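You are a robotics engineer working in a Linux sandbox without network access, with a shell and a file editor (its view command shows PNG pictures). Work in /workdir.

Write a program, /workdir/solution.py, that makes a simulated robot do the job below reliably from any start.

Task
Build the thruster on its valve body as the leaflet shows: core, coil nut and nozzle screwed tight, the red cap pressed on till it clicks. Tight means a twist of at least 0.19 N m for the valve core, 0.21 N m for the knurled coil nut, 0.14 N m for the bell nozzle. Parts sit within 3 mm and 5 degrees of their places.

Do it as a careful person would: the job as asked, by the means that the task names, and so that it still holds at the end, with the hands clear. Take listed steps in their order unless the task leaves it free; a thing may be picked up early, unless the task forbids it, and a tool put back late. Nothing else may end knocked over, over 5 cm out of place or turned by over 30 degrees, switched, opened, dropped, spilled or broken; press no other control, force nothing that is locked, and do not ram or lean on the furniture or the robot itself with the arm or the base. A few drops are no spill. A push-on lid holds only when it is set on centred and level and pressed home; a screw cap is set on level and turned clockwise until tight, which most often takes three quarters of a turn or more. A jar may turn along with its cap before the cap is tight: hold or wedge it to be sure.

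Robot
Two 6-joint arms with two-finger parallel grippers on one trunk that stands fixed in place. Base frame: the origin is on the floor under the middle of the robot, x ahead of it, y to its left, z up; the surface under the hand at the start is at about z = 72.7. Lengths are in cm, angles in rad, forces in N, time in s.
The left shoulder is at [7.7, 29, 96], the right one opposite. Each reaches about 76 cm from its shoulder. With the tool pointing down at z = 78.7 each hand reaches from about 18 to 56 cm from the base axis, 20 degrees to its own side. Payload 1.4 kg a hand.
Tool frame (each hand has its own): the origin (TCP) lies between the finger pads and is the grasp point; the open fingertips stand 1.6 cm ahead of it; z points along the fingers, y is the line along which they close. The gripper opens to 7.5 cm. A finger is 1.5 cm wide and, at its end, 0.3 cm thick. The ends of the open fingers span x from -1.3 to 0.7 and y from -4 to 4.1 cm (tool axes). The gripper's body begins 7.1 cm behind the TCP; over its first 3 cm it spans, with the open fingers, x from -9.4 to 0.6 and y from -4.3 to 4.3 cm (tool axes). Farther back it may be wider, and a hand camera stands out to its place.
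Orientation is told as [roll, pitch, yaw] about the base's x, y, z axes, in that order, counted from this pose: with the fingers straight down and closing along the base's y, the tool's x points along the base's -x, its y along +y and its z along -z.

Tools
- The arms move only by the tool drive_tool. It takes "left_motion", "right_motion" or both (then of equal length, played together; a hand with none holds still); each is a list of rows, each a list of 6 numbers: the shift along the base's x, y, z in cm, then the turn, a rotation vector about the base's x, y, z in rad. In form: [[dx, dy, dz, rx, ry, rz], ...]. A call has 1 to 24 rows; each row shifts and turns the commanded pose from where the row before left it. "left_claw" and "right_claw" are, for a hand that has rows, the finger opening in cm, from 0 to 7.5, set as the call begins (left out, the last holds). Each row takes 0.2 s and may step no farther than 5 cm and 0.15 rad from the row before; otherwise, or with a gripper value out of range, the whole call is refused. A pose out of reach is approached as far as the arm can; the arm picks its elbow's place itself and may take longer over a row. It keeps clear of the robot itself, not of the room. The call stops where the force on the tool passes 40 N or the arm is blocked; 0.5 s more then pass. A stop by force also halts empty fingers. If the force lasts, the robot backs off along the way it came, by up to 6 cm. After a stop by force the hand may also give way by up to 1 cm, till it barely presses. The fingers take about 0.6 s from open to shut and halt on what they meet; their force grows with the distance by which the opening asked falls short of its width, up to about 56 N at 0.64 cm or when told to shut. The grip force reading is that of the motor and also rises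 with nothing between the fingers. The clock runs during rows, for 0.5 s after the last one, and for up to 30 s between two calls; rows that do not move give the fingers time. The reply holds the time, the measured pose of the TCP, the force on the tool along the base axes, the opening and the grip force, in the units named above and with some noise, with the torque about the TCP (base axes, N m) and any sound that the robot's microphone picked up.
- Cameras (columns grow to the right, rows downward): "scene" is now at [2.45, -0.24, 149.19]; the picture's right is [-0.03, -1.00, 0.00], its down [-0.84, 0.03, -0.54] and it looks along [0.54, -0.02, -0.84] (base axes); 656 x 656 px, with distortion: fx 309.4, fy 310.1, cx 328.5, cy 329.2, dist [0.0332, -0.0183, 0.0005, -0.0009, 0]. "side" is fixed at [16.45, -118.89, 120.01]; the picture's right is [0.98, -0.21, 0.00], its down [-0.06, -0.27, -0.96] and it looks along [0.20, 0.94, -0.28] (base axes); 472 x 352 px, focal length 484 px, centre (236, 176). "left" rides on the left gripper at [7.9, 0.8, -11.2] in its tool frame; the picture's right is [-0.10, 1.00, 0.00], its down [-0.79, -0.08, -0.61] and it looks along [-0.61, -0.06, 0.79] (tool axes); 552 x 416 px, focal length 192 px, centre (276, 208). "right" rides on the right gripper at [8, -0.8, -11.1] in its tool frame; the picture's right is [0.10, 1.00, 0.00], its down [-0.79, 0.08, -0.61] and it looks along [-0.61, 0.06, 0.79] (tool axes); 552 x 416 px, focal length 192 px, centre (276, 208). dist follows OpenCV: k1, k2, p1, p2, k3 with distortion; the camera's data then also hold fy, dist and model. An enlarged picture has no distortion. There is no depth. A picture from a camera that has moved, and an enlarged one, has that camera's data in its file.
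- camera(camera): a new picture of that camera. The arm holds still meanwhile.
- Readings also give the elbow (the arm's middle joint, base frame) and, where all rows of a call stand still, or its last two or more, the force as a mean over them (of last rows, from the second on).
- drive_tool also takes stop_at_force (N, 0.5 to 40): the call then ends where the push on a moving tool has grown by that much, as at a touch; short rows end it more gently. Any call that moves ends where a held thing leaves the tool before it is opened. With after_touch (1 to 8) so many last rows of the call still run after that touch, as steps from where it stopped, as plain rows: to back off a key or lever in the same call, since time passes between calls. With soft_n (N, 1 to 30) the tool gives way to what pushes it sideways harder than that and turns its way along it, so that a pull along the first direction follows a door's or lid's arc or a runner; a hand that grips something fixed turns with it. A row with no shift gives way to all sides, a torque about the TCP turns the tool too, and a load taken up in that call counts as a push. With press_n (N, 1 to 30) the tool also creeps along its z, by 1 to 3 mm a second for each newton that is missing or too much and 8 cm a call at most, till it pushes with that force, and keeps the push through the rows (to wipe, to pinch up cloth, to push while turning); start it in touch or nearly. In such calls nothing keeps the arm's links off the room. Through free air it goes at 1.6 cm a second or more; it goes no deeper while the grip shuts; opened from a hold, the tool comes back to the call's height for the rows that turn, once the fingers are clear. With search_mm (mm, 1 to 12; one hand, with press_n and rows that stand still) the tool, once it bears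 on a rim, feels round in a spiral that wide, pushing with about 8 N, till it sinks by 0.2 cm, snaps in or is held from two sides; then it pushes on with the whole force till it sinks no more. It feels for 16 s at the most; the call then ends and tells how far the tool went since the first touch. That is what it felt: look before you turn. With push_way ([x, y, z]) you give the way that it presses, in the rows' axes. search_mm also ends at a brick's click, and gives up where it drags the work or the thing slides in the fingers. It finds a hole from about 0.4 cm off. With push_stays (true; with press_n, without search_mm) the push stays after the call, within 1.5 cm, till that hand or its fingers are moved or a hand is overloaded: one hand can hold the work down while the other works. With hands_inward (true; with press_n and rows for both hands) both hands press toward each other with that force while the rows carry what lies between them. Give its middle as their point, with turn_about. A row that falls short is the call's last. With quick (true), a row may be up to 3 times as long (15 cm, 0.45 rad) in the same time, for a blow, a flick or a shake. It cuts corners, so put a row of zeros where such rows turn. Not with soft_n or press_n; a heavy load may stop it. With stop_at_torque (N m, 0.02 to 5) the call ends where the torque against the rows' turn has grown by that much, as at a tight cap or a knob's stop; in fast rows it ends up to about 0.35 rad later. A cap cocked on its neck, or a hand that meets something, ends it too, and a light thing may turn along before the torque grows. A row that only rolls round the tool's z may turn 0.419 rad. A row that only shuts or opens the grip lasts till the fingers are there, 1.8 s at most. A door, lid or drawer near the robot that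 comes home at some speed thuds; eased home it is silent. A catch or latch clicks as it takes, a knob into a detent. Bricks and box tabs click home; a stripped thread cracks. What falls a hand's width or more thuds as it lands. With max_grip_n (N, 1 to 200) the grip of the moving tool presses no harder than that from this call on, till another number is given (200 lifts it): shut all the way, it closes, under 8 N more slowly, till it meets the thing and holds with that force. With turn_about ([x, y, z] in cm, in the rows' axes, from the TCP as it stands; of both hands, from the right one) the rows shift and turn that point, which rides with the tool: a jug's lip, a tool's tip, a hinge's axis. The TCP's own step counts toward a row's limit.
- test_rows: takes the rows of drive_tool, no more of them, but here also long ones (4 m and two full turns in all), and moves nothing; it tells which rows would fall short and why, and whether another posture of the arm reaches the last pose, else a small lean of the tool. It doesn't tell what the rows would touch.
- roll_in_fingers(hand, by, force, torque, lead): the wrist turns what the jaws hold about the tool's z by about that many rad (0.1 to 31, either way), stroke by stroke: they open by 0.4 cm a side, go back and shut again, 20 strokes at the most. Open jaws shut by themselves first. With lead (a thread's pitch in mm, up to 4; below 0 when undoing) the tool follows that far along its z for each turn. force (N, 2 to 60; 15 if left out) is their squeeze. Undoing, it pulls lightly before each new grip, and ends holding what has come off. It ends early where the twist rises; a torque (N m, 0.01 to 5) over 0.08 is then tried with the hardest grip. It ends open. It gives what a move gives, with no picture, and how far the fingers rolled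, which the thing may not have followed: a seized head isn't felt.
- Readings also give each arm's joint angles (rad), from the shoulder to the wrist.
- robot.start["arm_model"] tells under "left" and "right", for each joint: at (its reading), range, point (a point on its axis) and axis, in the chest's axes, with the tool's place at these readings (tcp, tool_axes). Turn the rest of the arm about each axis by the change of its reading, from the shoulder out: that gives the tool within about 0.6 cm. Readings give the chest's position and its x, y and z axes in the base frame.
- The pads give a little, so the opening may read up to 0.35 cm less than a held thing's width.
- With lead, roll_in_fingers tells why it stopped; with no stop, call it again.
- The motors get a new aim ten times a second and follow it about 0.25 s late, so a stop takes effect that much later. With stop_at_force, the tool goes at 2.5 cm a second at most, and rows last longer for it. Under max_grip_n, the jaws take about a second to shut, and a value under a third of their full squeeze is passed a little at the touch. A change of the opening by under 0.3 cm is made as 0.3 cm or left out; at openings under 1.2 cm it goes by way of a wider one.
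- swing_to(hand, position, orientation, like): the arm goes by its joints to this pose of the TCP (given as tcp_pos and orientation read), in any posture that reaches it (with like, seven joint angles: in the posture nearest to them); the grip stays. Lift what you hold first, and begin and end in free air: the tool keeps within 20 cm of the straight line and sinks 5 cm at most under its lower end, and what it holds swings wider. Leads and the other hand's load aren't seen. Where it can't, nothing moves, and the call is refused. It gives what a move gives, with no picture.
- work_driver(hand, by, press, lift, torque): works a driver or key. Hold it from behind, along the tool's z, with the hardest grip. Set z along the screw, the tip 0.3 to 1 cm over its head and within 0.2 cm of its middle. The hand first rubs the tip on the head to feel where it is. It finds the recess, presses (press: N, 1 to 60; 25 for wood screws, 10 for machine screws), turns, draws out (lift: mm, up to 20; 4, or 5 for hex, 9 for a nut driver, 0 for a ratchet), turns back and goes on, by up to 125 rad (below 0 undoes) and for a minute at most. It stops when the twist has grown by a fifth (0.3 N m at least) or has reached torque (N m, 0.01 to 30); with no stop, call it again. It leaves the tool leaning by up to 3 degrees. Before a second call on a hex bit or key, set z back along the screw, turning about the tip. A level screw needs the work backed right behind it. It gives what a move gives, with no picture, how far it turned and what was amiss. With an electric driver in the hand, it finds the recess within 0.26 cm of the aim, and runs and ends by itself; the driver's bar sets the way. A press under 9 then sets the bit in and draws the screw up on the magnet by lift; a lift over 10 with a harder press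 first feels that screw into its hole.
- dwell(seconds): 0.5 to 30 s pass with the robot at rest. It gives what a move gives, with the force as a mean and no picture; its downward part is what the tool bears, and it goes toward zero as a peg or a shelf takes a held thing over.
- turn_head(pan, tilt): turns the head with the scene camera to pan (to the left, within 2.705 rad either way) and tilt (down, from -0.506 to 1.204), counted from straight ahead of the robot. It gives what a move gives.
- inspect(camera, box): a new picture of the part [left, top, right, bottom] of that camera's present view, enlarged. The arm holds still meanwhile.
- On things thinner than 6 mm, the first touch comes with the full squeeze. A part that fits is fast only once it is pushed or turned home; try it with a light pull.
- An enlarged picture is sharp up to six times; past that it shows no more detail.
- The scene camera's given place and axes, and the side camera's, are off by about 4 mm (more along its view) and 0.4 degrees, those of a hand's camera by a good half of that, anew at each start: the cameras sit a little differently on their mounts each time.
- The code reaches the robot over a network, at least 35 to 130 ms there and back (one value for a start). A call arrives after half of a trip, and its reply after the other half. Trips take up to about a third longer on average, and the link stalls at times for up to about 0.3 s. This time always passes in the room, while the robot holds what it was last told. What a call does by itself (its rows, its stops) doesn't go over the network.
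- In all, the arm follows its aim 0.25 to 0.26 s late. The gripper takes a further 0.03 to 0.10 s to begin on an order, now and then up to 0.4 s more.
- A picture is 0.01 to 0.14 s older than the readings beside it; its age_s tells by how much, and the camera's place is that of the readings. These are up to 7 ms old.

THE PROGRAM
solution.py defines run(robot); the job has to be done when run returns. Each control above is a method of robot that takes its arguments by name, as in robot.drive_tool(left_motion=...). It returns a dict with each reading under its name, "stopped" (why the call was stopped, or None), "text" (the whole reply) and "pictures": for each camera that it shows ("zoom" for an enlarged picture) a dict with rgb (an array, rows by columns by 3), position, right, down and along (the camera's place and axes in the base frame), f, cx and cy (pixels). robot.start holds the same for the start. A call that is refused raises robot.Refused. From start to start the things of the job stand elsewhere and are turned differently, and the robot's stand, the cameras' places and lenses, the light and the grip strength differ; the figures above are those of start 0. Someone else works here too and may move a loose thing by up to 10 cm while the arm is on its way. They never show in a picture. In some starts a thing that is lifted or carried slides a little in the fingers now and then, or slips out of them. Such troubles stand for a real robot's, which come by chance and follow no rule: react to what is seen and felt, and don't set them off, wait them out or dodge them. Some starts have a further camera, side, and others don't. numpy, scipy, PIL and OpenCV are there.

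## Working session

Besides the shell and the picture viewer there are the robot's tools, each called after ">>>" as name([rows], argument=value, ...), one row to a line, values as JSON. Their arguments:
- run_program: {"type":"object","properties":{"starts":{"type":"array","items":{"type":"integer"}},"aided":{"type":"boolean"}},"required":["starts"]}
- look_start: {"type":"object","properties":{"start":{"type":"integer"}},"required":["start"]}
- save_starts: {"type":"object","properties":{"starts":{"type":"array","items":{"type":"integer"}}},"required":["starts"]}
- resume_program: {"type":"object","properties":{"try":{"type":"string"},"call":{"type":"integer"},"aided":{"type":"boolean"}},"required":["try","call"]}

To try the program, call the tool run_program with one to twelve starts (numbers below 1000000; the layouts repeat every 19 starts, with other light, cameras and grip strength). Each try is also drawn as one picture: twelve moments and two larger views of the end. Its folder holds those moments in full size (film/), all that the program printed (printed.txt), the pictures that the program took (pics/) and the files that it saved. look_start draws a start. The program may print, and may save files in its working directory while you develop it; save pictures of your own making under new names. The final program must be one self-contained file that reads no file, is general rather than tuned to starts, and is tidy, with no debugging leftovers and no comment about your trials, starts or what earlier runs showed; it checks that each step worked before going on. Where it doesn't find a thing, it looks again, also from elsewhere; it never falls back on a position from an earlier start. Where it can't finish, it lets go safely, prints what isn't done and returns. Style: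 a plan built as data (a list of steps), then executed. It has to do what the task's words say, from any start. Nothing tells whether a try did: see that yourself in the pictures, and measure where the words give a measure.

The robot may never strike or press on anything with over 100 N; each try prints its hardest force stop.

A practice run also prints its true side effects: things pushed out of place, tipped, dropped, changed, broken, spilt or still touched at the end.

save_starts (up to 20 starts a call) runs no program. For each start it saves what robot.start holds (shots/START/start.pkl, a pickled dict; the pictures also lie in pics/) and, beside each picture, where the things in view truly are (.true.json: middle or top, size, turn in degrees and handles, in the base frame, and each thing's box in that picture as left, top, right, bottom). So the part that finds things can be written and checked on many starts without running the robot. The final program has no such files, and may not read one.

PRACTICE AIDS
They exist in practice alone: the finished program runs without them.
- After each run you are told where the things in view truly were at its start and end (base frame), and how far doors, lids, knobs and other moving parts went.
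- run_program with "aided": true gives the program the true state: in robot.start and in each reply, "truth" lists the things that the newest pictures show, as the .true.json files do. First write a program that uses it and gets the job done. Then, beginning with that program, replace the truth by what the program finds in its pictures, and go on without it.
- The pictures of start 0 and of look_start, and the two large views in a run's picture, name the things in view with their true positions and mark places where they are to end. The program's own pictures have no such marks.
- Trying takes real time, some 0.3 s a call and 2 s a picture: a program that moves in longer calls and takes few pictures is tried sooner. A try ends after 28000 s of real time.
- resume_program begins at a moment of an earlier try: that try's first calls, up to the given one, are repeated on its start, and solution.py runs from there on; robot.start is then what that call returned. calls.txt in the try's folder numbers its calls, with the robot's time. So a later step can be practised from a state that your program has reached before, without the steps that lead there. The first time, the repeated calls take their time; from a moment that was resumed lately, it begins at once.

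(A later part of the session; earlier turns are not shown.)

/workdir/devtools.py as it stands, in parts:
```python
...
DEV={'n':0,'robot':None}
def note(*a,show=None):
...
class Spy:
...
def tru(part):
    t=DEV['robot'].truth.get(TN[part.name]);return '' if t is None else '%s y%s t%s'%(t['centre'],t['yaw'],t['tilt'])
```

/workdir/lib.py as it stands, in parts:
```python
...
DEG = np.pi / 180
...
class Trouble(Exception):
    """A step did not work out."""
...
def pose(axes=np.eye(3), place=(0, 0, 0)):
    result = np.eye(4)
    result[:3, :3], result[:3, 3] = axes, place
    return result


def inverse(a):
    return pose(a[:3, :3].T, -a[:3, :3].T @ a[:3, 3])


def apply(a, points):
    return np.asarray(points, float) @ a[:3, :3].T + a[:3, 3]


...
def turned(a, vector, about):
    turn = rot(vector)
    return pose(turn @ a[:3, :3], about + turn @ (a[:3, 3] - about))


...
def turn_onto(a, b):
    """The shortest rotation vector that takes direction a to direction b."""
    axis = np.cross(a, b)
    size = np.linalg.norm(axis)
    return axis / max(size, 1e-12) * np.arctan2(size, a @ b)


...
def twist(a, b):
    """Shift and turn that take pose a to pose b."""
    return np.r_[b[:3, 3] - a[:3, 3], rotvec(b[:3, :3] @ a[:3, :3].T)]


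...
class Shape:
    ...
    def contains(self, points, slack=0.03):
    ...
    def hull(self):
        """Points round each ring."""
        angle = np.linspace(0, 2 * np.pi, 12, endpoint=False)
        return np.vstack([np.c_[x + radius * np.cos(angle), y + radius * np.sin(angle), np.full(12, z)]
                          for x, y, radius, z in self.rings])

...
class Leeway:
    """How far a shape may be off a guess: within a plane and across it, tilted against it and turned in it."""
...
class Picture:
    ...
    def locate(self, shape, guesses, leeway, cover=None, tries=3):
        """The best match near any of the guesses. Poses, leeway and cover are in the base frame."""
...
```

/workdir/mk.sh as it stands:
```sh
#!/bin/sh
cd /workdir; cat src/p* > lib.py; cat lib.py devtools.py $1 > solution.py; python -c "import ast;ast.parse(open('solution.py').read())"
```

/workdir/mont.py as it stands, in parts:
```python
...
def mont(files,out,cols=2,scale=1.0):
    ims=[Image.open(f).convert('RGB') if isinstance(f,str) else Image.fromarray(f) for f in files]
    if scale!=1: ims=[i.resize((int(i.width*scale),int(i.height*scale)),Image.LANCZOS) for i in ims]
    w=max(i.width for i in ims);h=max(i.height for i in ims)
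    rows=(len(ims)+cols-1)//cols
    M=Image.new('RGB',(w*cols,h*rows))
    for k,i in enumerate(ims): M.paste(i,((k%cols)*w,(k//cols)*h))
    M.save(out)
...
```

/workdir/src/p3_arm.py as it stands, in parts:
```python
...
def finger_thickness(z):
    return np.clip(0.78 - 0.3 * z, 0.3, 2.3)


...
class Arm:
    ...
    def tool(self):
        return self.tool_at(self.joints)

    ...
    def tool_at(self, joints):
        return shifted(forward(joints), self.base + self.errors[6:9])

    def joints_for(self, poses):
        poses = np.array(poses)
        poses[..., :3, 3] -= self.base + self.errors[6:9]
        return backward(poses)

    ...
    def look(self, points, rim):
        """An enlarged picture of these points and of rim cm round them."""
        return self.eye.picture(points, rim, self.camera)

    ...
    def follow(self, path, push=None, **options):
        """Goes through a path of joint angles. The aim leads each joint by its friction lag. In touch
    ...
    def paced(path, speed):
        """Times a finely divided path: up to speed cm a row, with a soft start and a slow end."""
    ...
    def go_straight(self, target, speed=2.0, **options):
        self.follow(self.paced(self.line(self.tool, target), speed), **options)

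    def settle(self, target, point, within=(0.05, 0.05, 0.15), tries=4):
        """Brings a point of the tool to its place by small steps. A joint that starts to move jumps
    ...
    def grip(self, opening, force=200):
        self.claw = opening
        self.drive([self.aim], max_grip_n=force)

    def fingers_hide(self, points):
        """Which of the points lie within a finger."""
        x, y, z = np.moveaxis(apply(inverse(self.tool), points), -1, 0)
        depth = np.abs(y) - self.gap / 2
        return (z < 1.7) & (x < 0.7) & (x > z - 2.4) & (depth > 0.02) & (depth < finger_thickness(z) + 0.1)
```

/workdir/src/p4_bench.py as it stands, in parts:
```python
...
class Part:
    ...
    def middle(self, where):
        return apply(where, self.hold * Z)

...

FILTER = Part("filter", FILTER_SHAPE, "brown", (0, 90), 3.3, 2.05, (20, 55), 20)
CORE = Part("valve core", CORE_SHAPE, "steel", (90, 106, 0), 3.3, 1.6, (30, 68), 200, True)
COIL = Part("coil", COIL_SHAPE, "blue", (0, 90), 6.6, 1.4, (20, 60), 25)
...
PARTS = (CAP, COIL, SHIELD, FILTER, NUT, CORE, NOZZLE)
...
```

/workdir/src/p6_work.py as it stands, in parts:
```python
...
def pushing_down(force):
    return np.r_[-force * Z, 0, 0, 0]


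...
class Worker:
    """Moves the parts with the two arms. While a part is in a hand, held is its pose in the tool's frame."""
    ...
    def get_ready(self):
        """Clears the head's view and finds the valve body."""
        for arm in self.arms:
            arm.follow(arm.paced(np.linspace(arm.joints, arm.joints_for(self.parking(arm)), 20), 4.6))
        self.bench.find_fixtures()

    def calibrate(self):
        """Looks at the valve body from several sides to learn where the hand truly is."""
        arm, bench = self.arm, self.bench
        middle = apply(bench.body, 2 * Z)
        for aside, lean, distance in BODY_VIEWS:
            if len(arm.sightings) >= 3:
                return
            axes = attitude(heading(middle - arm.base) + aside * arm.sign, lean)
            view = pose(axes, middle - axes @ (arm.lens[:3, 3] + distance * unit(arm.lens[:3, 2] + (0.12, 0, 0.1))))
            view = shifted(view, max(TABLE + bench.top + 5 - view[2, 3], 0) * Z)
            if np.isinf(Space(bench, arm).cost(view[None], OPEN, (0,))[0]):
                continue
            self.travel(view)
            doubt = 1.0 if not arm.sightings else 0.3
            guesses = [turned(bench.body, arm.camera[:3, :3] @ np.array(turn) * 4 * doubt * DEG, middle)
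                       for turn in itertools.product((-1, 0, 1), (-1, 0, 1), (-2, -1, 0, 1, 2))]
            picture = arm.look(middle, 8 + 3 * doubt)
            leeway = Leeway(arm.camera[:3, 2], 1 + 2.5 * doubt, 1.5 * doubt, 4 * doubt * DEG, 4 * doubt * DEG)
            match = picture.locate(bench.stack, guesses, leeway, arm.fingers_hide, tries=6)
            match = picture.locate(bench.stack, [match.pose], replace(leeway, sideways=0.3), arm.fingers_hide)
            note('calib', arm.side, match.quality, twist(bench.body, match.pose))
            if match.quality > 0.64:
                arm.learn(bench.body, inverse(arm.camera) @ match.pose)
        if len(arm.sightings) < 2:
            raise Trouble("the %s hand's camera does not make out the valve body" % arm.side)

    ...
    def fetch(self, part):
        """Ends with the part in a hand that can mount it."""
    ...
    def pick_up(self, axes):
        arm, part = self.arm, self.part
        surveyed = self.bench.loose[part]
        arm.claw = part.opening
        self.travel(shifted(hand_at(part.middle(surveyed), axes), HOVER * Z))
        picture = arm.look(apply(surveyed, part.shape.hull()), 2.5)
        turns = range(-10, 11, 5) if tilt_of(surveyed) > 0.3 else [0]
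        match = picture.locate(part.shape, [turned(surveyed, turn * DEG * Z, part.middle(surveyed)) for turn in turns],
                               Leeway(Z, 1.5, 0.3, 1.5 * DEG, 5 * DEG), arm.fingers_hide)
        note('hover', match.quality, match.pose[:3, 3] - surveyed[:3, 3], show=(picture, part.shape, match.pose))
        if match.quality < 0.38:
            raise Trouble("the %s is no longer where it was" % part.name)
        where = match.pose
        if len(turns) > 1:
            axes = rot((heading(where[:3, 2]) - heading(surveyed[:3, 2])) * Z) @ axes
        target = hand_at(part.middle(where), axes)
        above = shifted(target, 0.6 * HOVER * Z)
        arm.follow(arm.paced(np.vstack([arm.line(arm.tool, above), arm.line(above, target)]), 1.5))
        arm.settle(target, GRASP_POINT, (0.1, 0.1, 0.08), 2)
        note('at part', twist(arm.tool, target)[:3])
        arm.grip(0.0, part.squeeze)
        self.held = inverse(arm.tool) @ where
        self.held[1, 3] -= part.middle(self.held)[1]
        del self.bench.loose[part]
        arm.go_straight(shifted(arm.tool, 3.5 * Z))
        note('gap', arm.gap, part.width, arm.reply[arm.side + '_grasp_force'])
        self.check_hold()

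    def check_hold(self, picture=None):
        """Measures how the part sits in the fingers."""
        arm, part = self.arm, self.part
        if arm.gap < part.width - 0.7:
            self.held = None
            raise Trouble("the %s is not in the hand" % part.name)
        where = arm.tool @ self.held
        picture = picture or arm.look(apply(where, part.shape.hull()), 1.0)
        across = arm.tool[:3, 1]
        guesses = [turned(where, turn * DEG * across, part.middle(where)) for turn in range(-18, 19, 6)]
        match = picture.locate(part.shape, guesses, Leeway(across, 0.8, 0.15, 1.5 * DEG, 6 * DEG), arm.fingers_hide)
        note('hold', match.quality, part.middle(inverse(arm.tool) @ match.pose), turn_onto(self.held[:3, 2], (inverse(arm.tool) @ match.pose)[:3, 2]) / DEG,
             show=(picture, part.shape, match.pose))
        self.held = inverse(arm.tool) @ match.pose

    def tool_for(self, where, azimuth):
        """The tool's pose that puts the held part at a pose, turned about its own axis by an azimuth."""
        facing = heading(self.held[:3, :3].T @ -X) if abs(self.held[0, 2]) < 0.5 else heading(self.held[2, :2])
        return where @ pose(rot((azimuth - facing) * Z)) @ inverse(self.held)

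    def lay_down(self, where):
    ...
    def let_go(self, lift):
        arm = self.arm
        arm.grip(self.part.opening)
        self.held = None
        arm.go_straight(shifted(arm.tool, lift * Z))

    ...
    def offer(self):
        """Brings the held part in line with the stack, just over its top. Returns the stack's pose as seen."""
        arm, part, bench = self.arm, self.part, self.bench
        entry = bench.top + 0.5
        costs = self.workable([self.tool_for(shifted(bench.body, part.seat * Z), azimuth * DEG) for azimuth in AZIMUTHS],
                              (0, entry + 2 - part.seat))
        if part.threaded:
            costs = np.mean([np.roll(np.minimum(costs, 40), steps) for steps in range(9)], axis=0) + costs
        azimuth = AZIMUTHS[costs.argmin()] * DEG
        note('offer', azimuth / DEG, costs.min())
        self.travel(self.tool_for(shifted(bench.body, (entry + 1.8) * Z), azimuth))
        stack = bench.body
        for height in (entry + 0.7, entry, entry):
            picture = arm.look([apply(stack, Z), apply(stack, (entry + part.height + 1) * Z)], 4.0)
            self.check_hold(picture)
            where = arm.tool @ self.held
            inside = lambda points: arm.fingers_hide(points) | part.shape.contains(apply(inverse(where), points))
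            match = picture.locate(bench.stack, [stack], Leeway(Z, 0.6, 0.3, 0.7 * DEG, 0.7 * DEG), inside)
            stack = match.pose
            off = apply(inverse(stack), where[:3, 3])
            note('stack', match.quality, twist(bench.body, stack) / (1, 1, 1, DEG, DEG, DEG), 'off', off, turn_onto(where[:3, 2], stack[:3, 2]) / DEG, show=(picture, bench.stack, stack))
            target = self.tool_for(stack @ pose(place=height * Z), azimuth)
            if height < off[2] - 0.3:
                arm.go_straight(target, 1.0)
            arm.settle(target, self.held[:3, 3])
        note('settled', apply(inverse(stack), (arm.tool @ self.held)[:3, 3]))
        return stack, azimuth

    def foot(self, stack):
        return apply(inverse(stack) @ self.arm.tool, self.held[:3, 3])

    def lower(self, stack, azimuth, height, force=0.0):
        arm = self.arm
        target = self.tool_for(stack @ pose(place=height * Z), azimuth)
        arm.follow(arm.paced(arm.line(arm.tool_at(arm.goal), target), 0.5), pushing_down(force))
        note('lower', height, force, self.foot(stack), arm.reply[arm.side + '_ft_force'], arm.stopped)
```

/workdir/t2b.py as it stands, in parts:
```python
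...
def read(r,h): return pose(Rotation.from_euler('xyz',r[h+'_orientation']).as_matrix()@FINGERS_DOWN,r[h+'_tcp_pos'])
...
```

```bash
cd /workdir; cat mont.py; head -22 runs/012_start1/printed.txt; cat > sv.py <<'E'
import sys,cv2,glob
from mont import mont
d=glob.glob('runs/'+sys.argv[1])[0];sc=float(sys.argv[2]);cols=int(sys.argv[3])
ims=[]
for n in sys.argv[4:]:
    f=f'{d}/s{int(n):02d}.jpg' if not n.startswith('p') else glob.glob(f'{d}/pics/{int(n[1:]):03d}_*.png')[0]
    im=cv2.imread(f)[...,::-1].copy();cv2.putText(im,n,(5,25),0,.9,(255,255,0),2);ims.append(im)
mont(ims,'v/a.png',cols,sc)
E
python sv.py 012_start1 1 3 9 10 11 13 14 16
```

```text
import sys
from PIL import Image
def mont(files,out,cols=2,scale=1.0):
    ims=[Image.open(f).convert('RGB') if isinstance(f,str) else Image.fromarray(f) for f in files]
    if scale!=1: ims=[i.resize((int(i.width*scale),int(i.height*scale)),Image.LANCZOS) for i in ims]
    w=max(i.width for i in ims);h=max(i.height for i in ims)
    rows=(len(ims)+cols-1)//cols
    M=Image.new('RGB',(w*cols,h*rows))
    for k,i in enumerate(ims): M.paste(i,((k%cols)*w,(k//cols)*h))
    M.save(out)
if __name__=='__main__':
    mont(sys.argv[4:],sys.argv[1],int(sys.argv[2]),float(sys.argv[3]))
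6@7 grasp filter right 0.39 False
7@17 travel [-0.13 -0.41 0.44]
8@17 calib right 0.81 [0.22 1.05 0.53 0.05 -0.05 0.02]
9@20 travel [0.59 0.16 0.68]
10@20 calib right 0.68 [-0.12 -0.09 0.28 -0.01 -0.00 0.00]
11@24 travel [-0.04 -0.12 -0.00]
12@24 calib right 0.78 [-0.12 -0.01 0.01 -0.00 0.00 0.01]
13@30 travel [0.29 0.36 -0.36]
14@30 hover 0.85 [-0.07 0.34 -0.04] <01>
17@34 at part [-0.17 -0.04 0.06]
19@37 gap 1.88 2.00 15.50
20@37 hold 0.75 [0.25 -0.06 1.30] [-0.05 -0.18 0.04] <02>
20@37 offer 30.00 0.11
21@41 travel [0.06 -0.04 -0.13]
22@41 hold 0.73 [0.26 -0.06 1.28] [-0.03 -0.37 0.02] <03>
22@41 stack 0.75 [0.02 -0.05 0.00 -0.20 -0.24 0.01] off [-0.06 0.00 6.98] [0.57 -0.00 0.00] <04>
25@44 hold 0.75 [0.25 -0.05 1.31] [-0.07 -0.14 0.06] <05>
25@44 stack 0.72 [0.10 -0.04 0.04 -0.22 -0.35 -0.02] off [-0.01 -0.02 5.77] [-0.33 0.10 -0.00] <06>
27@45 hold 0.73 [0.24 -0.05 1.32] [-0.13 0.06 0.11] <07>
27@45 stack 0.66 [-0.00 0.02 0.02 0.03 -0.20 -0.11] off [0.07 -0.10 5.01] [0.27 0.04 0.00] <08>
28@46 settled [0.04 0.04 5.03]
29@47 lower 4.20 0.00 [0.09 0.02 4.15] [0.50 0.20 0.80]
```

View /workdir/v/a.png

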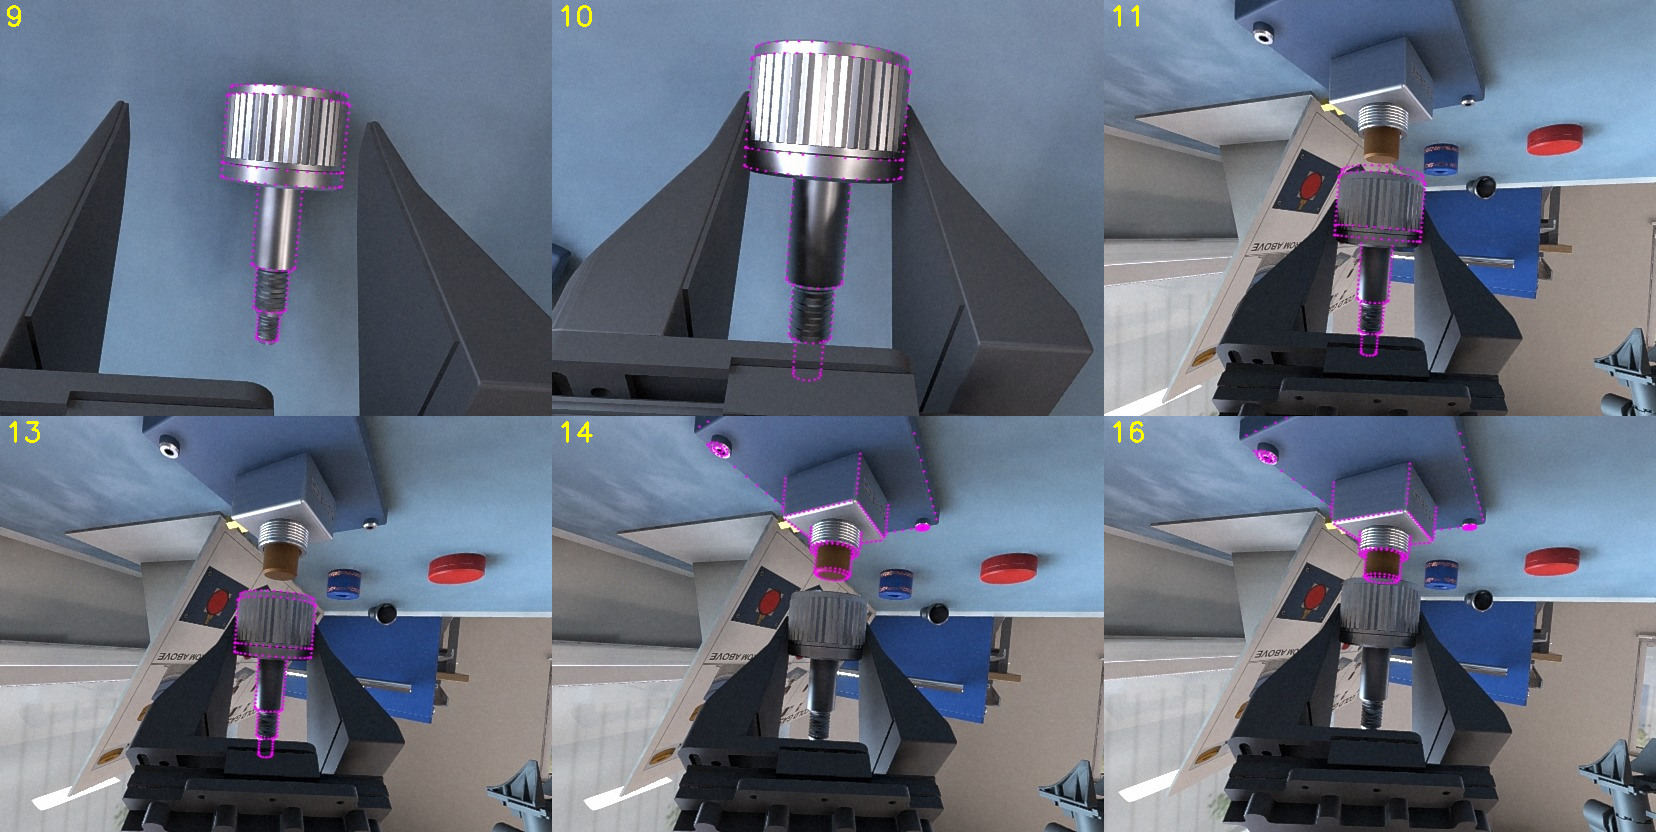

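```bash
cd /workdir; export OMP_NUM_THREADS=1 OPENBLAS_NUM_THREADS=1
python - <<'E'
s=open('src/p3_arm.py').read()
old=s[s.index("    def fingers_hide"):]
new='''    def hides(self, points):
        """Which of the points lie within the hand."""
        x, y, z = np.moveaxis(apply(inverse(self.tool), points), -1, 0)
        depth = np.abs(y) - self.gap / 2
        finger = (z < 1.7) & (x > z - 2.4) & (depth > 0.02) & (depth < finger_thickness(z) + 0.1)
        return (x < 0.7) & (finger | ((z < -6.9) & (x > -9.5) & (np.abs(y) < 4.5)))
'''
s=s.replace(old,new)
open('src/p3_arm.py','w').write(s)
s=open('src/p6_work.py').read()
s=s.replace('fingers_hide','hides')
old=s[s.index("    def check_hold"):s.index("    def tool_for")]
new='''    def check_hold(self):
        """Measures how the part sits in the fingers: as before, unless the picture clearly shows that it slid."""
        arm, part = self.arm, self.part
        if arm.gap < part.width - 0.7:
            self.held = None
            raise Trouble("the %s is not in the hand" % part.name)
        where, across = arm.tool @ self.held, arm.tool[:3, 1]
        picture = arm.look(apply(where, part.shape.hull()), 0.9)
        same = picture.locate(part.shape, [where], Leeway(across, 0.08, 0.1, 1.0 * DEG, 0.7 * DEG), arm.hides)
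        slid = picture.locate(part.shape, [turned(where, turn * DEG * across, part.middle(where)) for turn in range(-24, 25, 4)],
                              Leeway(across, 1.0, 0.1, 1.0 * DEG, 4 * DEG), arm.hides)
        match = slid if slid.quality > same.quality + 0.05 else same
        note('hold', same.quality, slid.quality, part.middle(inverse(arm.tool) @ match.pose), turn_onto(self.held[:3, 2], (inverse(arm.tool) @ match.pose)[:3, 2]) / DEG,
             show=(picture, part.shape, match.pose))
        self.held = inverse(arm.tool) @ match.pose

'''
s=s.replace(old,new)
old=s[s.index("        stack = bench.body\n"):s.index("    def foot(")]
new='''        self.check_hold()
        stack = self.see_stack(bench.body)
        for height in (entry + 0.5, entry):
            target = self.tool_for(stack @ pose(place=height * Z), azimuth)
            arm.go_straight(target, 1.0)
            arm.settle(target, self.held[:3, 3])
            if height > entry:
                stack = self.see_stack(stack)
        note('settled', self.foot(stack))
        return stack, azimuth

    def see_stack(self, guess):
        """The stack's pose as the hand's camera shows it."""
        arm, bench = self.arm, self.bench
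        back = inverse(arm.tool @ self.held)
        picture = arm.look(apply(guess, [2.5 * Z, (bench.top - 2) * Z]), 3.5)
        match = picture.locate(bench.stack, [guess], Leeway(Z, 0.5, 0.15, 0.4 * DEG, 0.5 * DEG),
                               lambda points: arm.hides(points) | self.part.shape.contains(apply(back, points)))
        note('stack', match.quality, twist(bench.body, match.pose) / (1, 1, 1, DEG, DEG, DEG), 'foot', self.foot(match.pose), show=(picture, bench.stack, match.pose))
        return match.pose

'''
s=s.replace(old,new)
open('src/p6_work.py','w').write(s)
s=open('src/p4_bench.py').read()
s=s.replace('"brown", (0, 90), 3.3,','"brown", (0, 90), 3.4,').replace('(90, 106, 0), 3.3,','(90, 106, 0), 3.7,')
open('src/p4_bench.py','w').write(s)
E
cat >> devtools.py <<'E'
import io
class _P(pickle.Pickler):
    def persistent_id(s,o):
        if isinstance(o,Spy): return 'robot'
        if isinstance(o,Part): return o.name
        if isinstance(o,type) and o.__name__ in('Worker','Bench','Arm','Camera','Picture','Shape'): return 'cls'+o.__name__
def _flat(o):
    if isinstance(o,Spy): return('robot',)
    if isinstance(o,Part): return('part',o.name)
    if type(o).__name__ in('Worker','Bench','Arm','Camera','Picture'): return('obj',type(o).__name__,id(o),{k:_flat(v) for k,v in o.__dict__.items() if k not in('scores','edge_maps','soft')})
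    if isinstance(o,dict): return('dict',[(_flat(k),_flat(v)) for k,v in o.items()])
    if isinstance(o,list): return('list',[_flat(v) for v in o])
    return('val',o)
def _un(t,robot,memo):
    if t[0]=='robot': return robot
    if t[0]=='part': return [p for p in PARTS if p.name==t[1]][0]
    if t[0]=='obj':
        if t[2] not in memo:
            o=memo[t[2]]=object.__new__(globals()[t[1]]);o.__dict__.update({k:_un(v,robot,memo) for k,v in t[3].items()})
        return memo[t[2]]
    if t[0]=='dict': return {_un(k,robot,memo):_un(v,robot,memo) for k,v in t[1]}
    if t[0]=='list': return [_un(v,robot,memo) for v in t[1]]
    return t[1]
def save(w,*extra):
    n=DEV['robot'].calls;pickle.dump((_flat(w),extra),open('state%d.pkl'%n,'wb'));print('STATE',n)
def load(robot,run,n):
    t,extra=pickle.load(open('/workdir/runs/%s/state%d.pkl'%(run,n),'rb'));robot.calls=n;w=_un(t,robot,{});DEV['arms']=w.arms
    return (w,*extra)
E
python - <<'E'
s=open('/workdir/devtools.py').read()
a=s.index("import io\nclass _P");b=s.index("def _flat")
open('/workdir/devtools.py','w').write(s[:a]+s[b:])
E
cat > e8.py <<'E'
def run(robot):
    robot=Spy(robot);w=Worker(robot);DEV['arms']=w.arms;w.get_ready()
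    w.fetch(FILTER);st,az=w.offer()
    for h in (4.2,3.3): w.lower(st,az,h)
    w.let_go(4);w.bench.mounted[FILTER]=3.4
    w.fetch(CORE);st,az=w.offer();a=w.arm
    for h,f in ((4.6,0),(3.6,2)):
        w.lower(st,az,h,f);a.look(apply(st,6*Z),5);note(tru(CORE))
    ax=st[:3,3]
    T0=w.tool_for(st@pose(place=3.7*Z),az)
    for k in range(9):
        save(w,st,T0)
        T=a.tool_at(a.goal)
        a.follow(a.paced(a.joints_for([turned(T0,-s*Z,ax) for s in np.linspace(0,80*DEG,20)]),3),pushing_down(4 if k<1 else 0))
        a.look(apply(st,6*Z),5)
        e=twist(a.tool,a.tool_at(a.goal))/(1,1,1,DEG,DEG,DEG)
        note('turn',e,a.reply[a.side+'_torque'],a.stopped,tru(CORE))
        if e[5]<-2: break
        a.grip(5.8)
        a.follow(a.paced(a.joints_for([turned(T0,-s*Z,ax) for s in np.linspace(80*DEG,0,20)]),4))
        a.grip(0,15)
E
./mk.sh e8.py
```

```text
(no output)
```

>>> run_program(starts=[1], aided=true)

```text
start 1: the program ran to its end; ended at 194 s after 104 calls; force stops 0; side effects: th core is still touched; picture: runs/013_start1/film.png
truly, at the start (base frame, cm): sintered gas filter middle [29.2, -4.6, 74.0], turned 83.0 degrees; solenoid coil middle [54.0, 12.5, 74.1], turned 57.0 degrees; coil shield middle [57.9, -22.1, 73.6], turned 166.0 degrees; valve core middle [41.1, -17.0, 74.8], turned 112.0 degrees; knurled coil nut middle [50.2, -31.3, 73.4], turned -69.0 degrees; bell nozzle middle [52.6, 31.4, 74.3], turned 123.0 degrees; nozzle dust cap middle [42.7, 11.3, 73.5], turned -147.0 degrees
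truly, at the end (base frame, cm): sintered gas filter middle [52.0, -6.0, 77.4], turned 3.0 degrees; solenoid coil middle [54.0, 12.5, 74.1], turned 57.0 degrees; coil shield middle [57.9, -22.1, 73.6], turned 166.0 degrees; valve core middle [52.0, -6.0, 80.8], turned -96.0 degrees; knurled coil nut middle [50.2, -31.3, 73.4], turned -69.0 degrees; bell nozzle middle [52.6, 31.4, 74.3], turned 123.0 degrees; nozzle dust cap middle [42.7, 11.3, 73.5], turned -147.0 degrees; leaflet middle [71.5, 14.9, 86.0], turned -99.0 degrees
04 0.53 0.05 -0.05 0.02]
9@21 travel [0.38 0.23 0.92]
10@21 calib right 0.68 [-0.11 -0.11 0.28 -0.01 -0.00 0.00]
11@25 travel [0.01 0.04 0.09]
12@25 calib right 0.78 [-0.11 -0.03 -0.01 -0.00 0.01 0.01]
13@30 travel [0.34 0.21 -0.49]
14@30 hover 0.86 [-0.07 0.35 -0.03] <01>
17@34 at part [0.05 0.01 0.08]
19@38 gap 1.88 2.00 16.20
20@38 hold 0.76 0.76 [0.24 -0.07 1.28] [-0.34 -0.15 0.29] <02>
20@38 offer 30.00 0.11
21@42 travel [0.08 -0.18 -0.06]
22@42 hold 0.76 0.76 [0.24 -0.07 1.27] [-0.01 -0.15 0.01] <03>
23@42 stack 0.73 [0.01 -0.05 0.02 -0.35 -0.42 0.12] foot [-0.02 0.16 6.89] <04>
26@45 stack 0.69 [0.07 -0.03 0.07 -0.35 -0.58 0.16] foot [-0.04 -0.08 5.58] <05>
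28@48 settled [0.03 0.04 4.99]
29@49 lower 4.20 0.00 [0.03 -0.03 4.08] [-2.50 -1.00 0.50]
30@50 lower 3.30 0.00 [-0.01 -0.02 3.31] [-1.60 0.70 0.50]
33@58 travel [-0.23 0.01 -0.66]
35@58 grasp valve core right 1.26 False
37@68 travel [-0.65 -0.49 -0.09]
38@68 hover 0.58 [-0.30 -0.04 -0.33] <06>
41@72 at part [0.13 0.17 0.12]
43@75 gap 4.09 4.36 52.90
44@75 hold 0.62 0.63 [0.31 -0.05 1.02] [0.56 0.60 -0.85] <07>
44@75 offer 60.00 0.29
45@81 travel [1.00 1.02 1.26]
46@81 hold 0.54 0.42 [0.38 -0.05 0.96] [0.03 0.31 -0.04] <08>
47@81 stack 0.51 [-0.08 0.02 -0.17 0.11 -0.15 0.22] foot [-1.09 -1.18 7.17] <09>
53@87 stack 0.28 [0.17 0.20 -0.15 0.07 -0.29 0.13] foot [-0.14 -0.21 7.00] <10>
55@89 settled [0.03 0.02 6.60]
56@91 lower 4.60 0 [0.03 -0.03 4.59] [-0.50 -0.10 -0.40]
57@91 [52.0, -6.1, 81.7] y-108.0 t1
58@92 lower 3.60 2 [-0.09 0.04 3.89] [-1.00 -2.00 4.50]
59@92 [52.0, -6.0, 81.1] y-108.0 t0
STATE 59
61@97 turn [0.08 0.24 -0.09 1.51 -0.76 0.61] [0.95 -0.14 0.06] [52.0, -6.0, 81.1] y172.0 t0
STATE 64
66@108 turn [-0.53 0.42 -0.81 2.17 0.68 0.13] [-0.07 0.02 0.06] [52.0, -6.0, 81.0] y91.0 t0
STATE 69
71@119 turn [-0.07 0.30 -0.09 1.47 -0.52 -0.21] [0.10 0.04 0.08] [52.0, -6.0, 81.0] y13.0 t0
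STATE 74
76@130 turn [-0.08 0.31 -0.03 1.24 -0.60 -0.66] [0.13 0.02 0.07] [52.0, -6.0, 81.0] y-66.0 t0
STATE 79
81@142 turn [0.02 0.26 -0.09 1.65 -0.58 -0.33] [0.20 0.00 0.09] [52.0, -6.0, 80.9] y-145.0 t0
STATE 84
86@153 turn [-0.07 0.33 -0.06 1.10 -0.54 -0.44] [0.03 0.03 0.08] [52.0, -6.0, 80.9] y136.0 t0
STATE 89
91@164 turn [-0.07 0.32 -0.14 0.97 -0.22 -0.15] [0.14 0.02 0.09] [52.0, -6.0, 80.9] y57.0 t0
STATE 94
96@176 turn [0.05 0.25 -0.11 1.45 -0.40 -0.37] [0.06 0.01 0.10] [52.0, -6.0, 80.8] y-23.0 t0
STATE 99
101@187 turn [-0.07 0.29 0.02 1.21 -0.68 -0.32] [0.03 0.04 0.09] [52.0, -6.0, 80.8] y-96.0 t0
```

```bash
cd /workdir; python sv.py 013_start1 1 3 4 5 7 8 9 10; sed -n 98,102p runs/013_start1/calls.txt | cut -c1-150
cat > e9.py <<'E'
def run(robot):
    robot=Spy(robot);w,st,T0=load(robot,'013_start1',99);a=w.arm;ax=st[:3,3]
    for k in range(12):
        save(w,st,T0)
        for j in range(2):
            a.follow(a.paced(a.joints_for([turned(T0,-s*Z,ax) for s in np.linspace(40*j*DEG,40*(j+1)*DEG,20)]),3),pushing_down(0))
            a.look(apply(st,6*Z),5)
            e=twist(a.tool,a.tool_at(a.goal))/(1,1,1,DEG,DEG,DEG)
            note('turn',e,a.reply[a.side+'_torque'],a.stopped,tru(CORE))
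        if e[5]<-1.6: break
        a.grip(5.8)
        a.follow(a.paced(a.joints_for([turned(T0,-s*Z,ax) for s in np.linspace(80*DEG,0,20)]),4))
        a.grip(0,15)
E
./mk.sh e9.py
```

```text
98 180.6 s drive_tool
99 182.6 s drive_tool
100 186.9 s drive_tool
101 187.0 s inspect
102 188.1 s drive_tool
```

View /workdir/v/a.png

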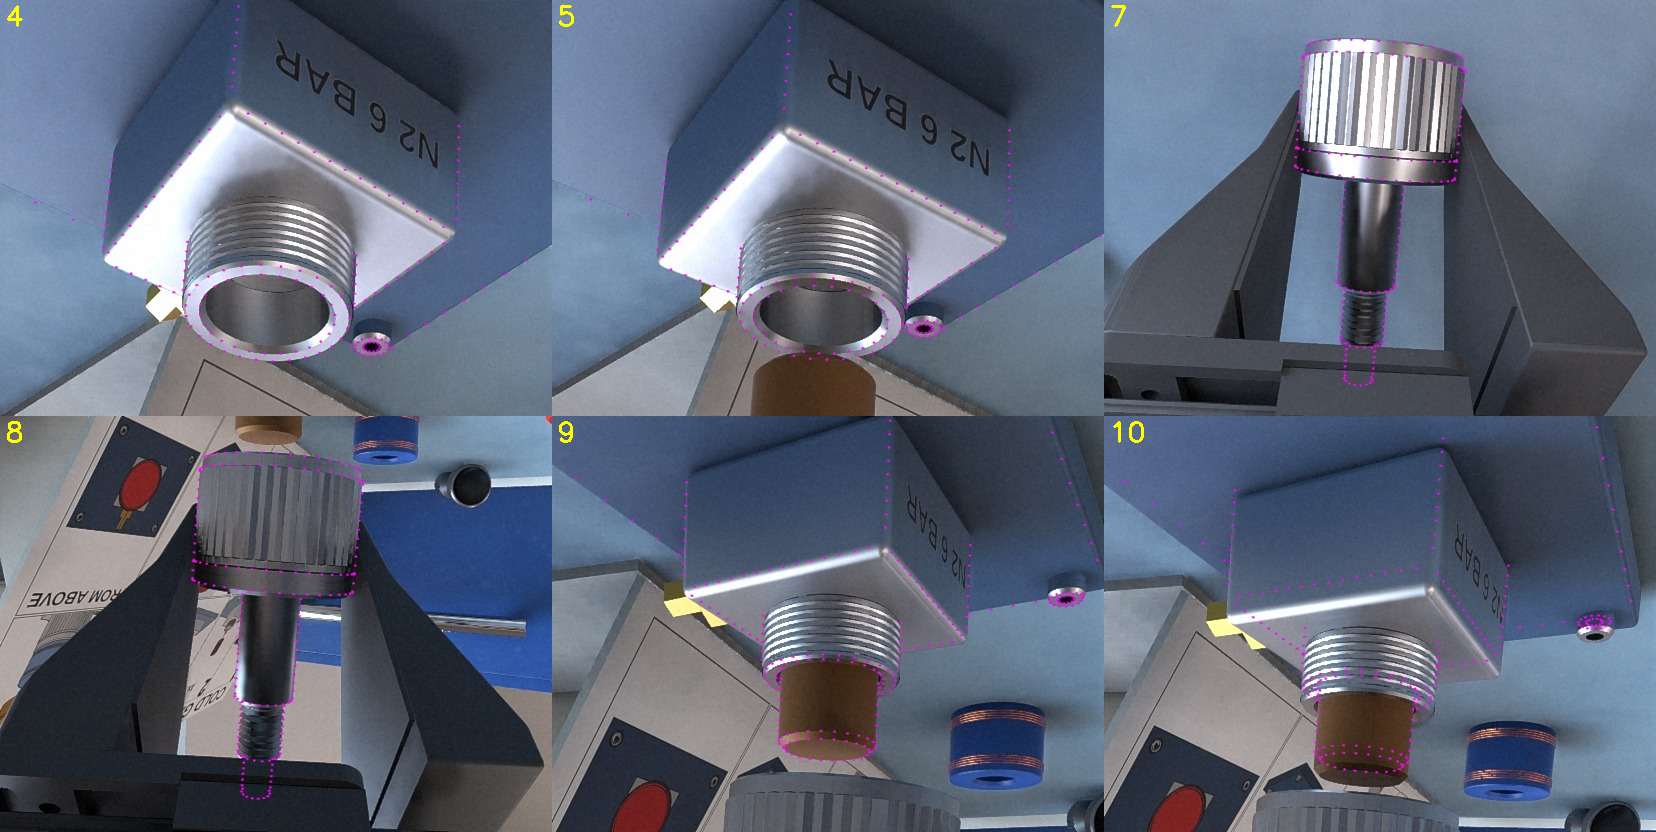

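>>> resume_program(try="013_start1", call=99, aided=true)

```text
start 1: the program ran to its end; ended at 338 s after 84 calls; force stops 0; side effects: th core is still touched; picture: runs/014_start1/film.png
truly, at the start (base frame, cm): sintered gas filter middle [29.2, -4.6, 74.0], turned 83.0 degrees; solenoid coil middle [54.0, 12.5, 74.1], turned 57.0 degrees; coil shield middle [57.9, -22.1, 73.6], turned 166.0 degrees; valve core middle [41.1, -17.0, 74.8], turned 112.0 degrees; knurled coil nut middle [50.2, -31.3, 73.4], turned -69.0 degrees; bell nozzle middle [52.6, 31.4, 74.3], turned 123.0 degrees; nozzle dust cap middle [42.7, 11.3, 73.5], turned -147.0 degrees
truly, at the end (base frame, cm): sintered gas filter middle [52.0, -6.0, 77.4], turned 3.0 degrees; solenoid coil middle [54.0, 12.5, 74.1], turned 57.0 degrees; coil shield middle [57.9, -22.1, 73.6], turned 166.0 degrees; valve core middle [52.0, -6.0, 80.7], turned -108.0 degrees; knurled coil nut middle [50.2, -31.3, 73.4], turned -69.0 degrees; bell nozzle middle [52.6, 31.4, 74.3], turned 123.0 degrees; nozzle dust cap middle [42.7, 11.3, 73.5], turned -147.0 degrees; leaflet middle [71.5, 14.9, 86.0], turned -99.0 degrees
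STATE 99
101@185 turn [0.09 0.15 0.16 0.47 -0.82 -0.05] [0.20 0.09 0.07] [52.0, -6.0, 80.8] y-62.0 t0
103@188 turn [-0.11 0.31 0.04 1.35 -0.50 -0.40] [0.02 0.03 0.06] [52.0, -6.0, 80.8] y-96.0 t0
STATE 106
108@198 turn [-0.05 0.11 -0.04 0.05 -0.25 -0.12] [0.11 0.05 0.06] [52.0, -6.0, 80.8] y-136.0 t0
110@201 turn [-0.07 0.31 -0.19 1.21 -0.11 -0.04] [0.08 -0.01 0.08] [52.0, -6.0, 80.8] y-176.0 t0
STATE 113
115@210 turn [-0.08 0.10 0.05 0.58 -0.48 -0.42] [0.04 0.05 0.12] [52.0, -6.0, 80.8] y144.0 t0
117@213 turn [-0.14 0.31 -0.06 1.37 -0.51 -0.46] [0.03 0.00 0.12] [52.0, -6.0, 80.7] y107.0 t0
STATE 120
122@223 turn [-0.03 0.10 -0.04 0.44 -0.22 -0.12] [0.16 -0.04 0.09] [52.0, -6.0, 80.7] y68.0 t0
124@226 turn [-0.05 0.29 -0.15 1.71 -0.31 -0.38] [-0.01 0.02 0.09] [52.0, -6.0, 80.7] y29.0 t0
STATE 127
129@235 turn [0.04 0.12 0.18 0.58 -0.60 -0.40] [0.05 0.05 0.08] [52.0, -6.0, 80.7] y-11.0 t0
131@238 turn [-0.00 0.29 0.08 1.08 -0.95 -0.52] [0.06 -0.01 0.11] [52.0, -6.0, 80.7] y-50.0 t0
STATE 134
136@248 turn [-0.02 0.10 -0.07 0.29 -0.59 -0.32] [0.20 0.05 0.21] [52.0, -6.0, 80.7] y-89.0 t0
138@250 turn [-0.73 0.50 -0.28 0.91 0.50 0.10] [-0.08 -0.03 0.16] [52.0, -6.0, 80.7] y-101.0 t0
STATE 141
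143@260 turn [-0.14 0.04 -0.14 0.96 0.09 -1.31] [0.02 0.03 0.28] [52.0, -6.0, 80.7] y-108.0 t0
145@263 turn [-0.99 0.58 -0.43 0.45 1.24 0.41] [-0.01 -0.05 0.18] [52.0, -6.0, 80.7] y-108.0 t0
STATE 148
150@273 turn [-0.28 0.02 -0.03 0.64 0.27 -1.13] [0.07 0.04 0.28] [52.0, -6.0, 80.7] y-108.0 t0
152@276 turn [-0.93 0.57 -0.37 0.64 0.62 0.48] [0.04 -0.06 0.17] [52.0, -6.0, 80.7] y-108.0 t0
STATE 155
157@287 turn [-0.05 0.10 0.04 0.97 -0.21 -1.22] [0.06 0.07 0.35] [52.0, -6.0, 80.7] y-108.0 t0
159@290 turn [-0.59 0.45 -0.20 0.72 0.26 -0.14] [0.10 -0.02 0.25] [52.0, -6.0, 80.7] y-108.0 t0
STATE 162
164@300 turn [-0.17 0.03 -0.12 0.91 0.26 -1.03] [0.07 0.04 0.21] [52.0, -6.0, 80.7] y-108.0 t0
166@303 turn [-1.04 0.60 -0.39 0.85 1.17 0.74] [0.01 -0.02 0.15] [52.0, -6.0, 80.7] y-108.0 t0
STATE 169
171@313 turn [-0.27 0.01 -0.10 0.76 0.14 -0.74] [0.07 0.03 0.27] [52.0, -6.0, 80.7] y-108.0 t0
173@316 turn [-1.00 0.56 -0.40 0.26 0.79 0.66] [0.01 -0.03 0.20] [52.0, -6.0, 80.7] y-108.0 t0
STATE 176
178@327 turn [-0.50 -0.11 -0.22 0.33 1.14 -0.74] [-0.01 -0.02 0.26] [52.0, -6.0, 80.7] y-108.0 t0
180@330 turn [-0.91 0.56 -0.48 0.65 1.15 0.91] [0.01 -0.01 0.21] [52.0, -6.0, 80.7] y-108.0 t0
```

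```bash
cd /workdir
tail -n 12 runs/014_start1/calls.txt | head -3
cat > e9.py <<'E'
def run(robot):
    robot=Spy(robot);w,st,T0=load(robot,'013_start1',99);a=w.arm;ax=st[:3,3]
    a.grip(5.8);a.grip(0,200)
    for k in range(9):
        a.follow(a.paced(a.joints_for([turned(T0,-s*Z,ax) for s in np.linspace(0,80*DEG,20)]),4),pushing_down(0),**({'stop_at_torque':0.3} if k<7 else {}))
        a.look(apply(st,6*Z),5)
        e=twist(a.tool,turned(T0,-80*DEG*Z,ax))/(1,1,1,DEG,DEG,DEG)
        note('turn',e,a.reply[a.side+'_torque'],a.stopped,a.reply['text'][:200].split('time_s')[0] if a.stopped else '',tru(CORE))
        now=-twist(T0,a.tool)[5]
        a.grip(5.8)
        a.follow(a.paced(a.joints_for([turned(T0,-s*Z,ax) for s in np.linspace(now,0,20)]),4))
        a.grip(0,200)
E
./mk.sh e9.py
```

```text
172 316.2 s drive_tool
173 316.3 s inspect
174 318.2 s drive_tool
```

>>> resume_program(try="013_start1", call=99, aided=true)

```text
start 1: the program ran to its end; ended at 279 s after 47 calls; force stops 0; side effects: th core is still touched; picture: runs/015_start1/film.png
truly, at the start (base frame, cm): sintered gas filter middle [29.2, -4.6, 74.0], turned 83.0 degrees; solenoid coil middle [54.0, 12.5, 74.1], turned 57.0 degrees; coil shield middle [57.9, -22.1, 73.6], turned 166.0 degrees; valve core middle [41.1, -17.0, 74.8], turned 112.0 degrees; knurled coil nut middle [50.2, -31.3, 73.4], turned -69.0 degrees; bell nozzle middle [52.6, 31.4, 74.3], turned 123.0 degrees; nozzle dust cap middle [42.7, 11.3, 73.5], turned -147.0 degrees
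truly, at the end (base frame, cm): solenoid coil middle [54.0, 12.5, 74.1], turned 57.0 degrees; coil shield middle [57.9, -22.1, 73.6], turned 166.0 degrees; valve core middle [52.0, -6.0, 80.7], turned -108.0 degrees; knurled coil nut middle [50.2, -31.3, 73.4], turned -69.0 degrees; bell nozzle middle [52.6, 31.4, 74.3], turned 123.0 degrees; nozzle dust cap middle [42.7, 11.3, 73.5], turned -147.0 degrees; leaflet middle [71.5, 14.9, 86.0], turned -99.0 degrees
103@189 turn [0.08 0.26 0.04 0.48 -0.40 0.38] [0.51 -0.05 0.08]  [52.0, -6.0, 80.8] y-102.0 t0
108@201 turn [-0.15 0.31 -0.18 0.48 0.23 0.77] [0.43 -0.31 0.08]  [52.0, -6.0, 80.8] y176.0 t0
113@212 turn [0.04 0.28 -0.12 0.44 -0.50 0.55] [0.56 -0.22 0.07]  [52.0, -6.0, 80.7] y96.0 t0
118@224 turn [-0.07 0.27 -0.12 0.57 -0.18 0.65] [0.51 -0.02 0.12]  [52.0, -6.0, 80.7] y15.0 t0
123@236 turn [-0.06 0.28 -0.13 -0.21 0.24 1.15] [0.54 -0.18 0.09]  [52.0, -6.0, 80.7] y-66.0 t0
128@247 turn [-0.09 0.78 -0.03 -1.01 -0.89 -39.68] [-0.02 -0.06 -0.43] stopped in row 9 (right hand): the torque grew by the amount asked; the commanded pose is now the measured one  [52.0, -6.0, 80.7] y-107.0 t0
133@253 turn [-0.11 1.08 0.57 0.61 -0.37 -79.10] [0.13 -0.16 -0.39] stopped in row 4 (right hand): the torque grew by the amount asked; the commanded pose is now the measured one  [52.0, -6.0, 80.7] y-108.0 t0
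138@261 turn [-1.38 0.56 -0.07 -0.76 1.31 -2.40] [-0.03 -0.10 0.78]  [52.0, -6.0, 80.7] y-108.0 t0
143@272 turn [-0.59 0.44 0.34 0.15 -1.14 -1.04] [0.19 0.05 0.48]  [52.0, -6.0, 80.7] y-108.0 t0
```

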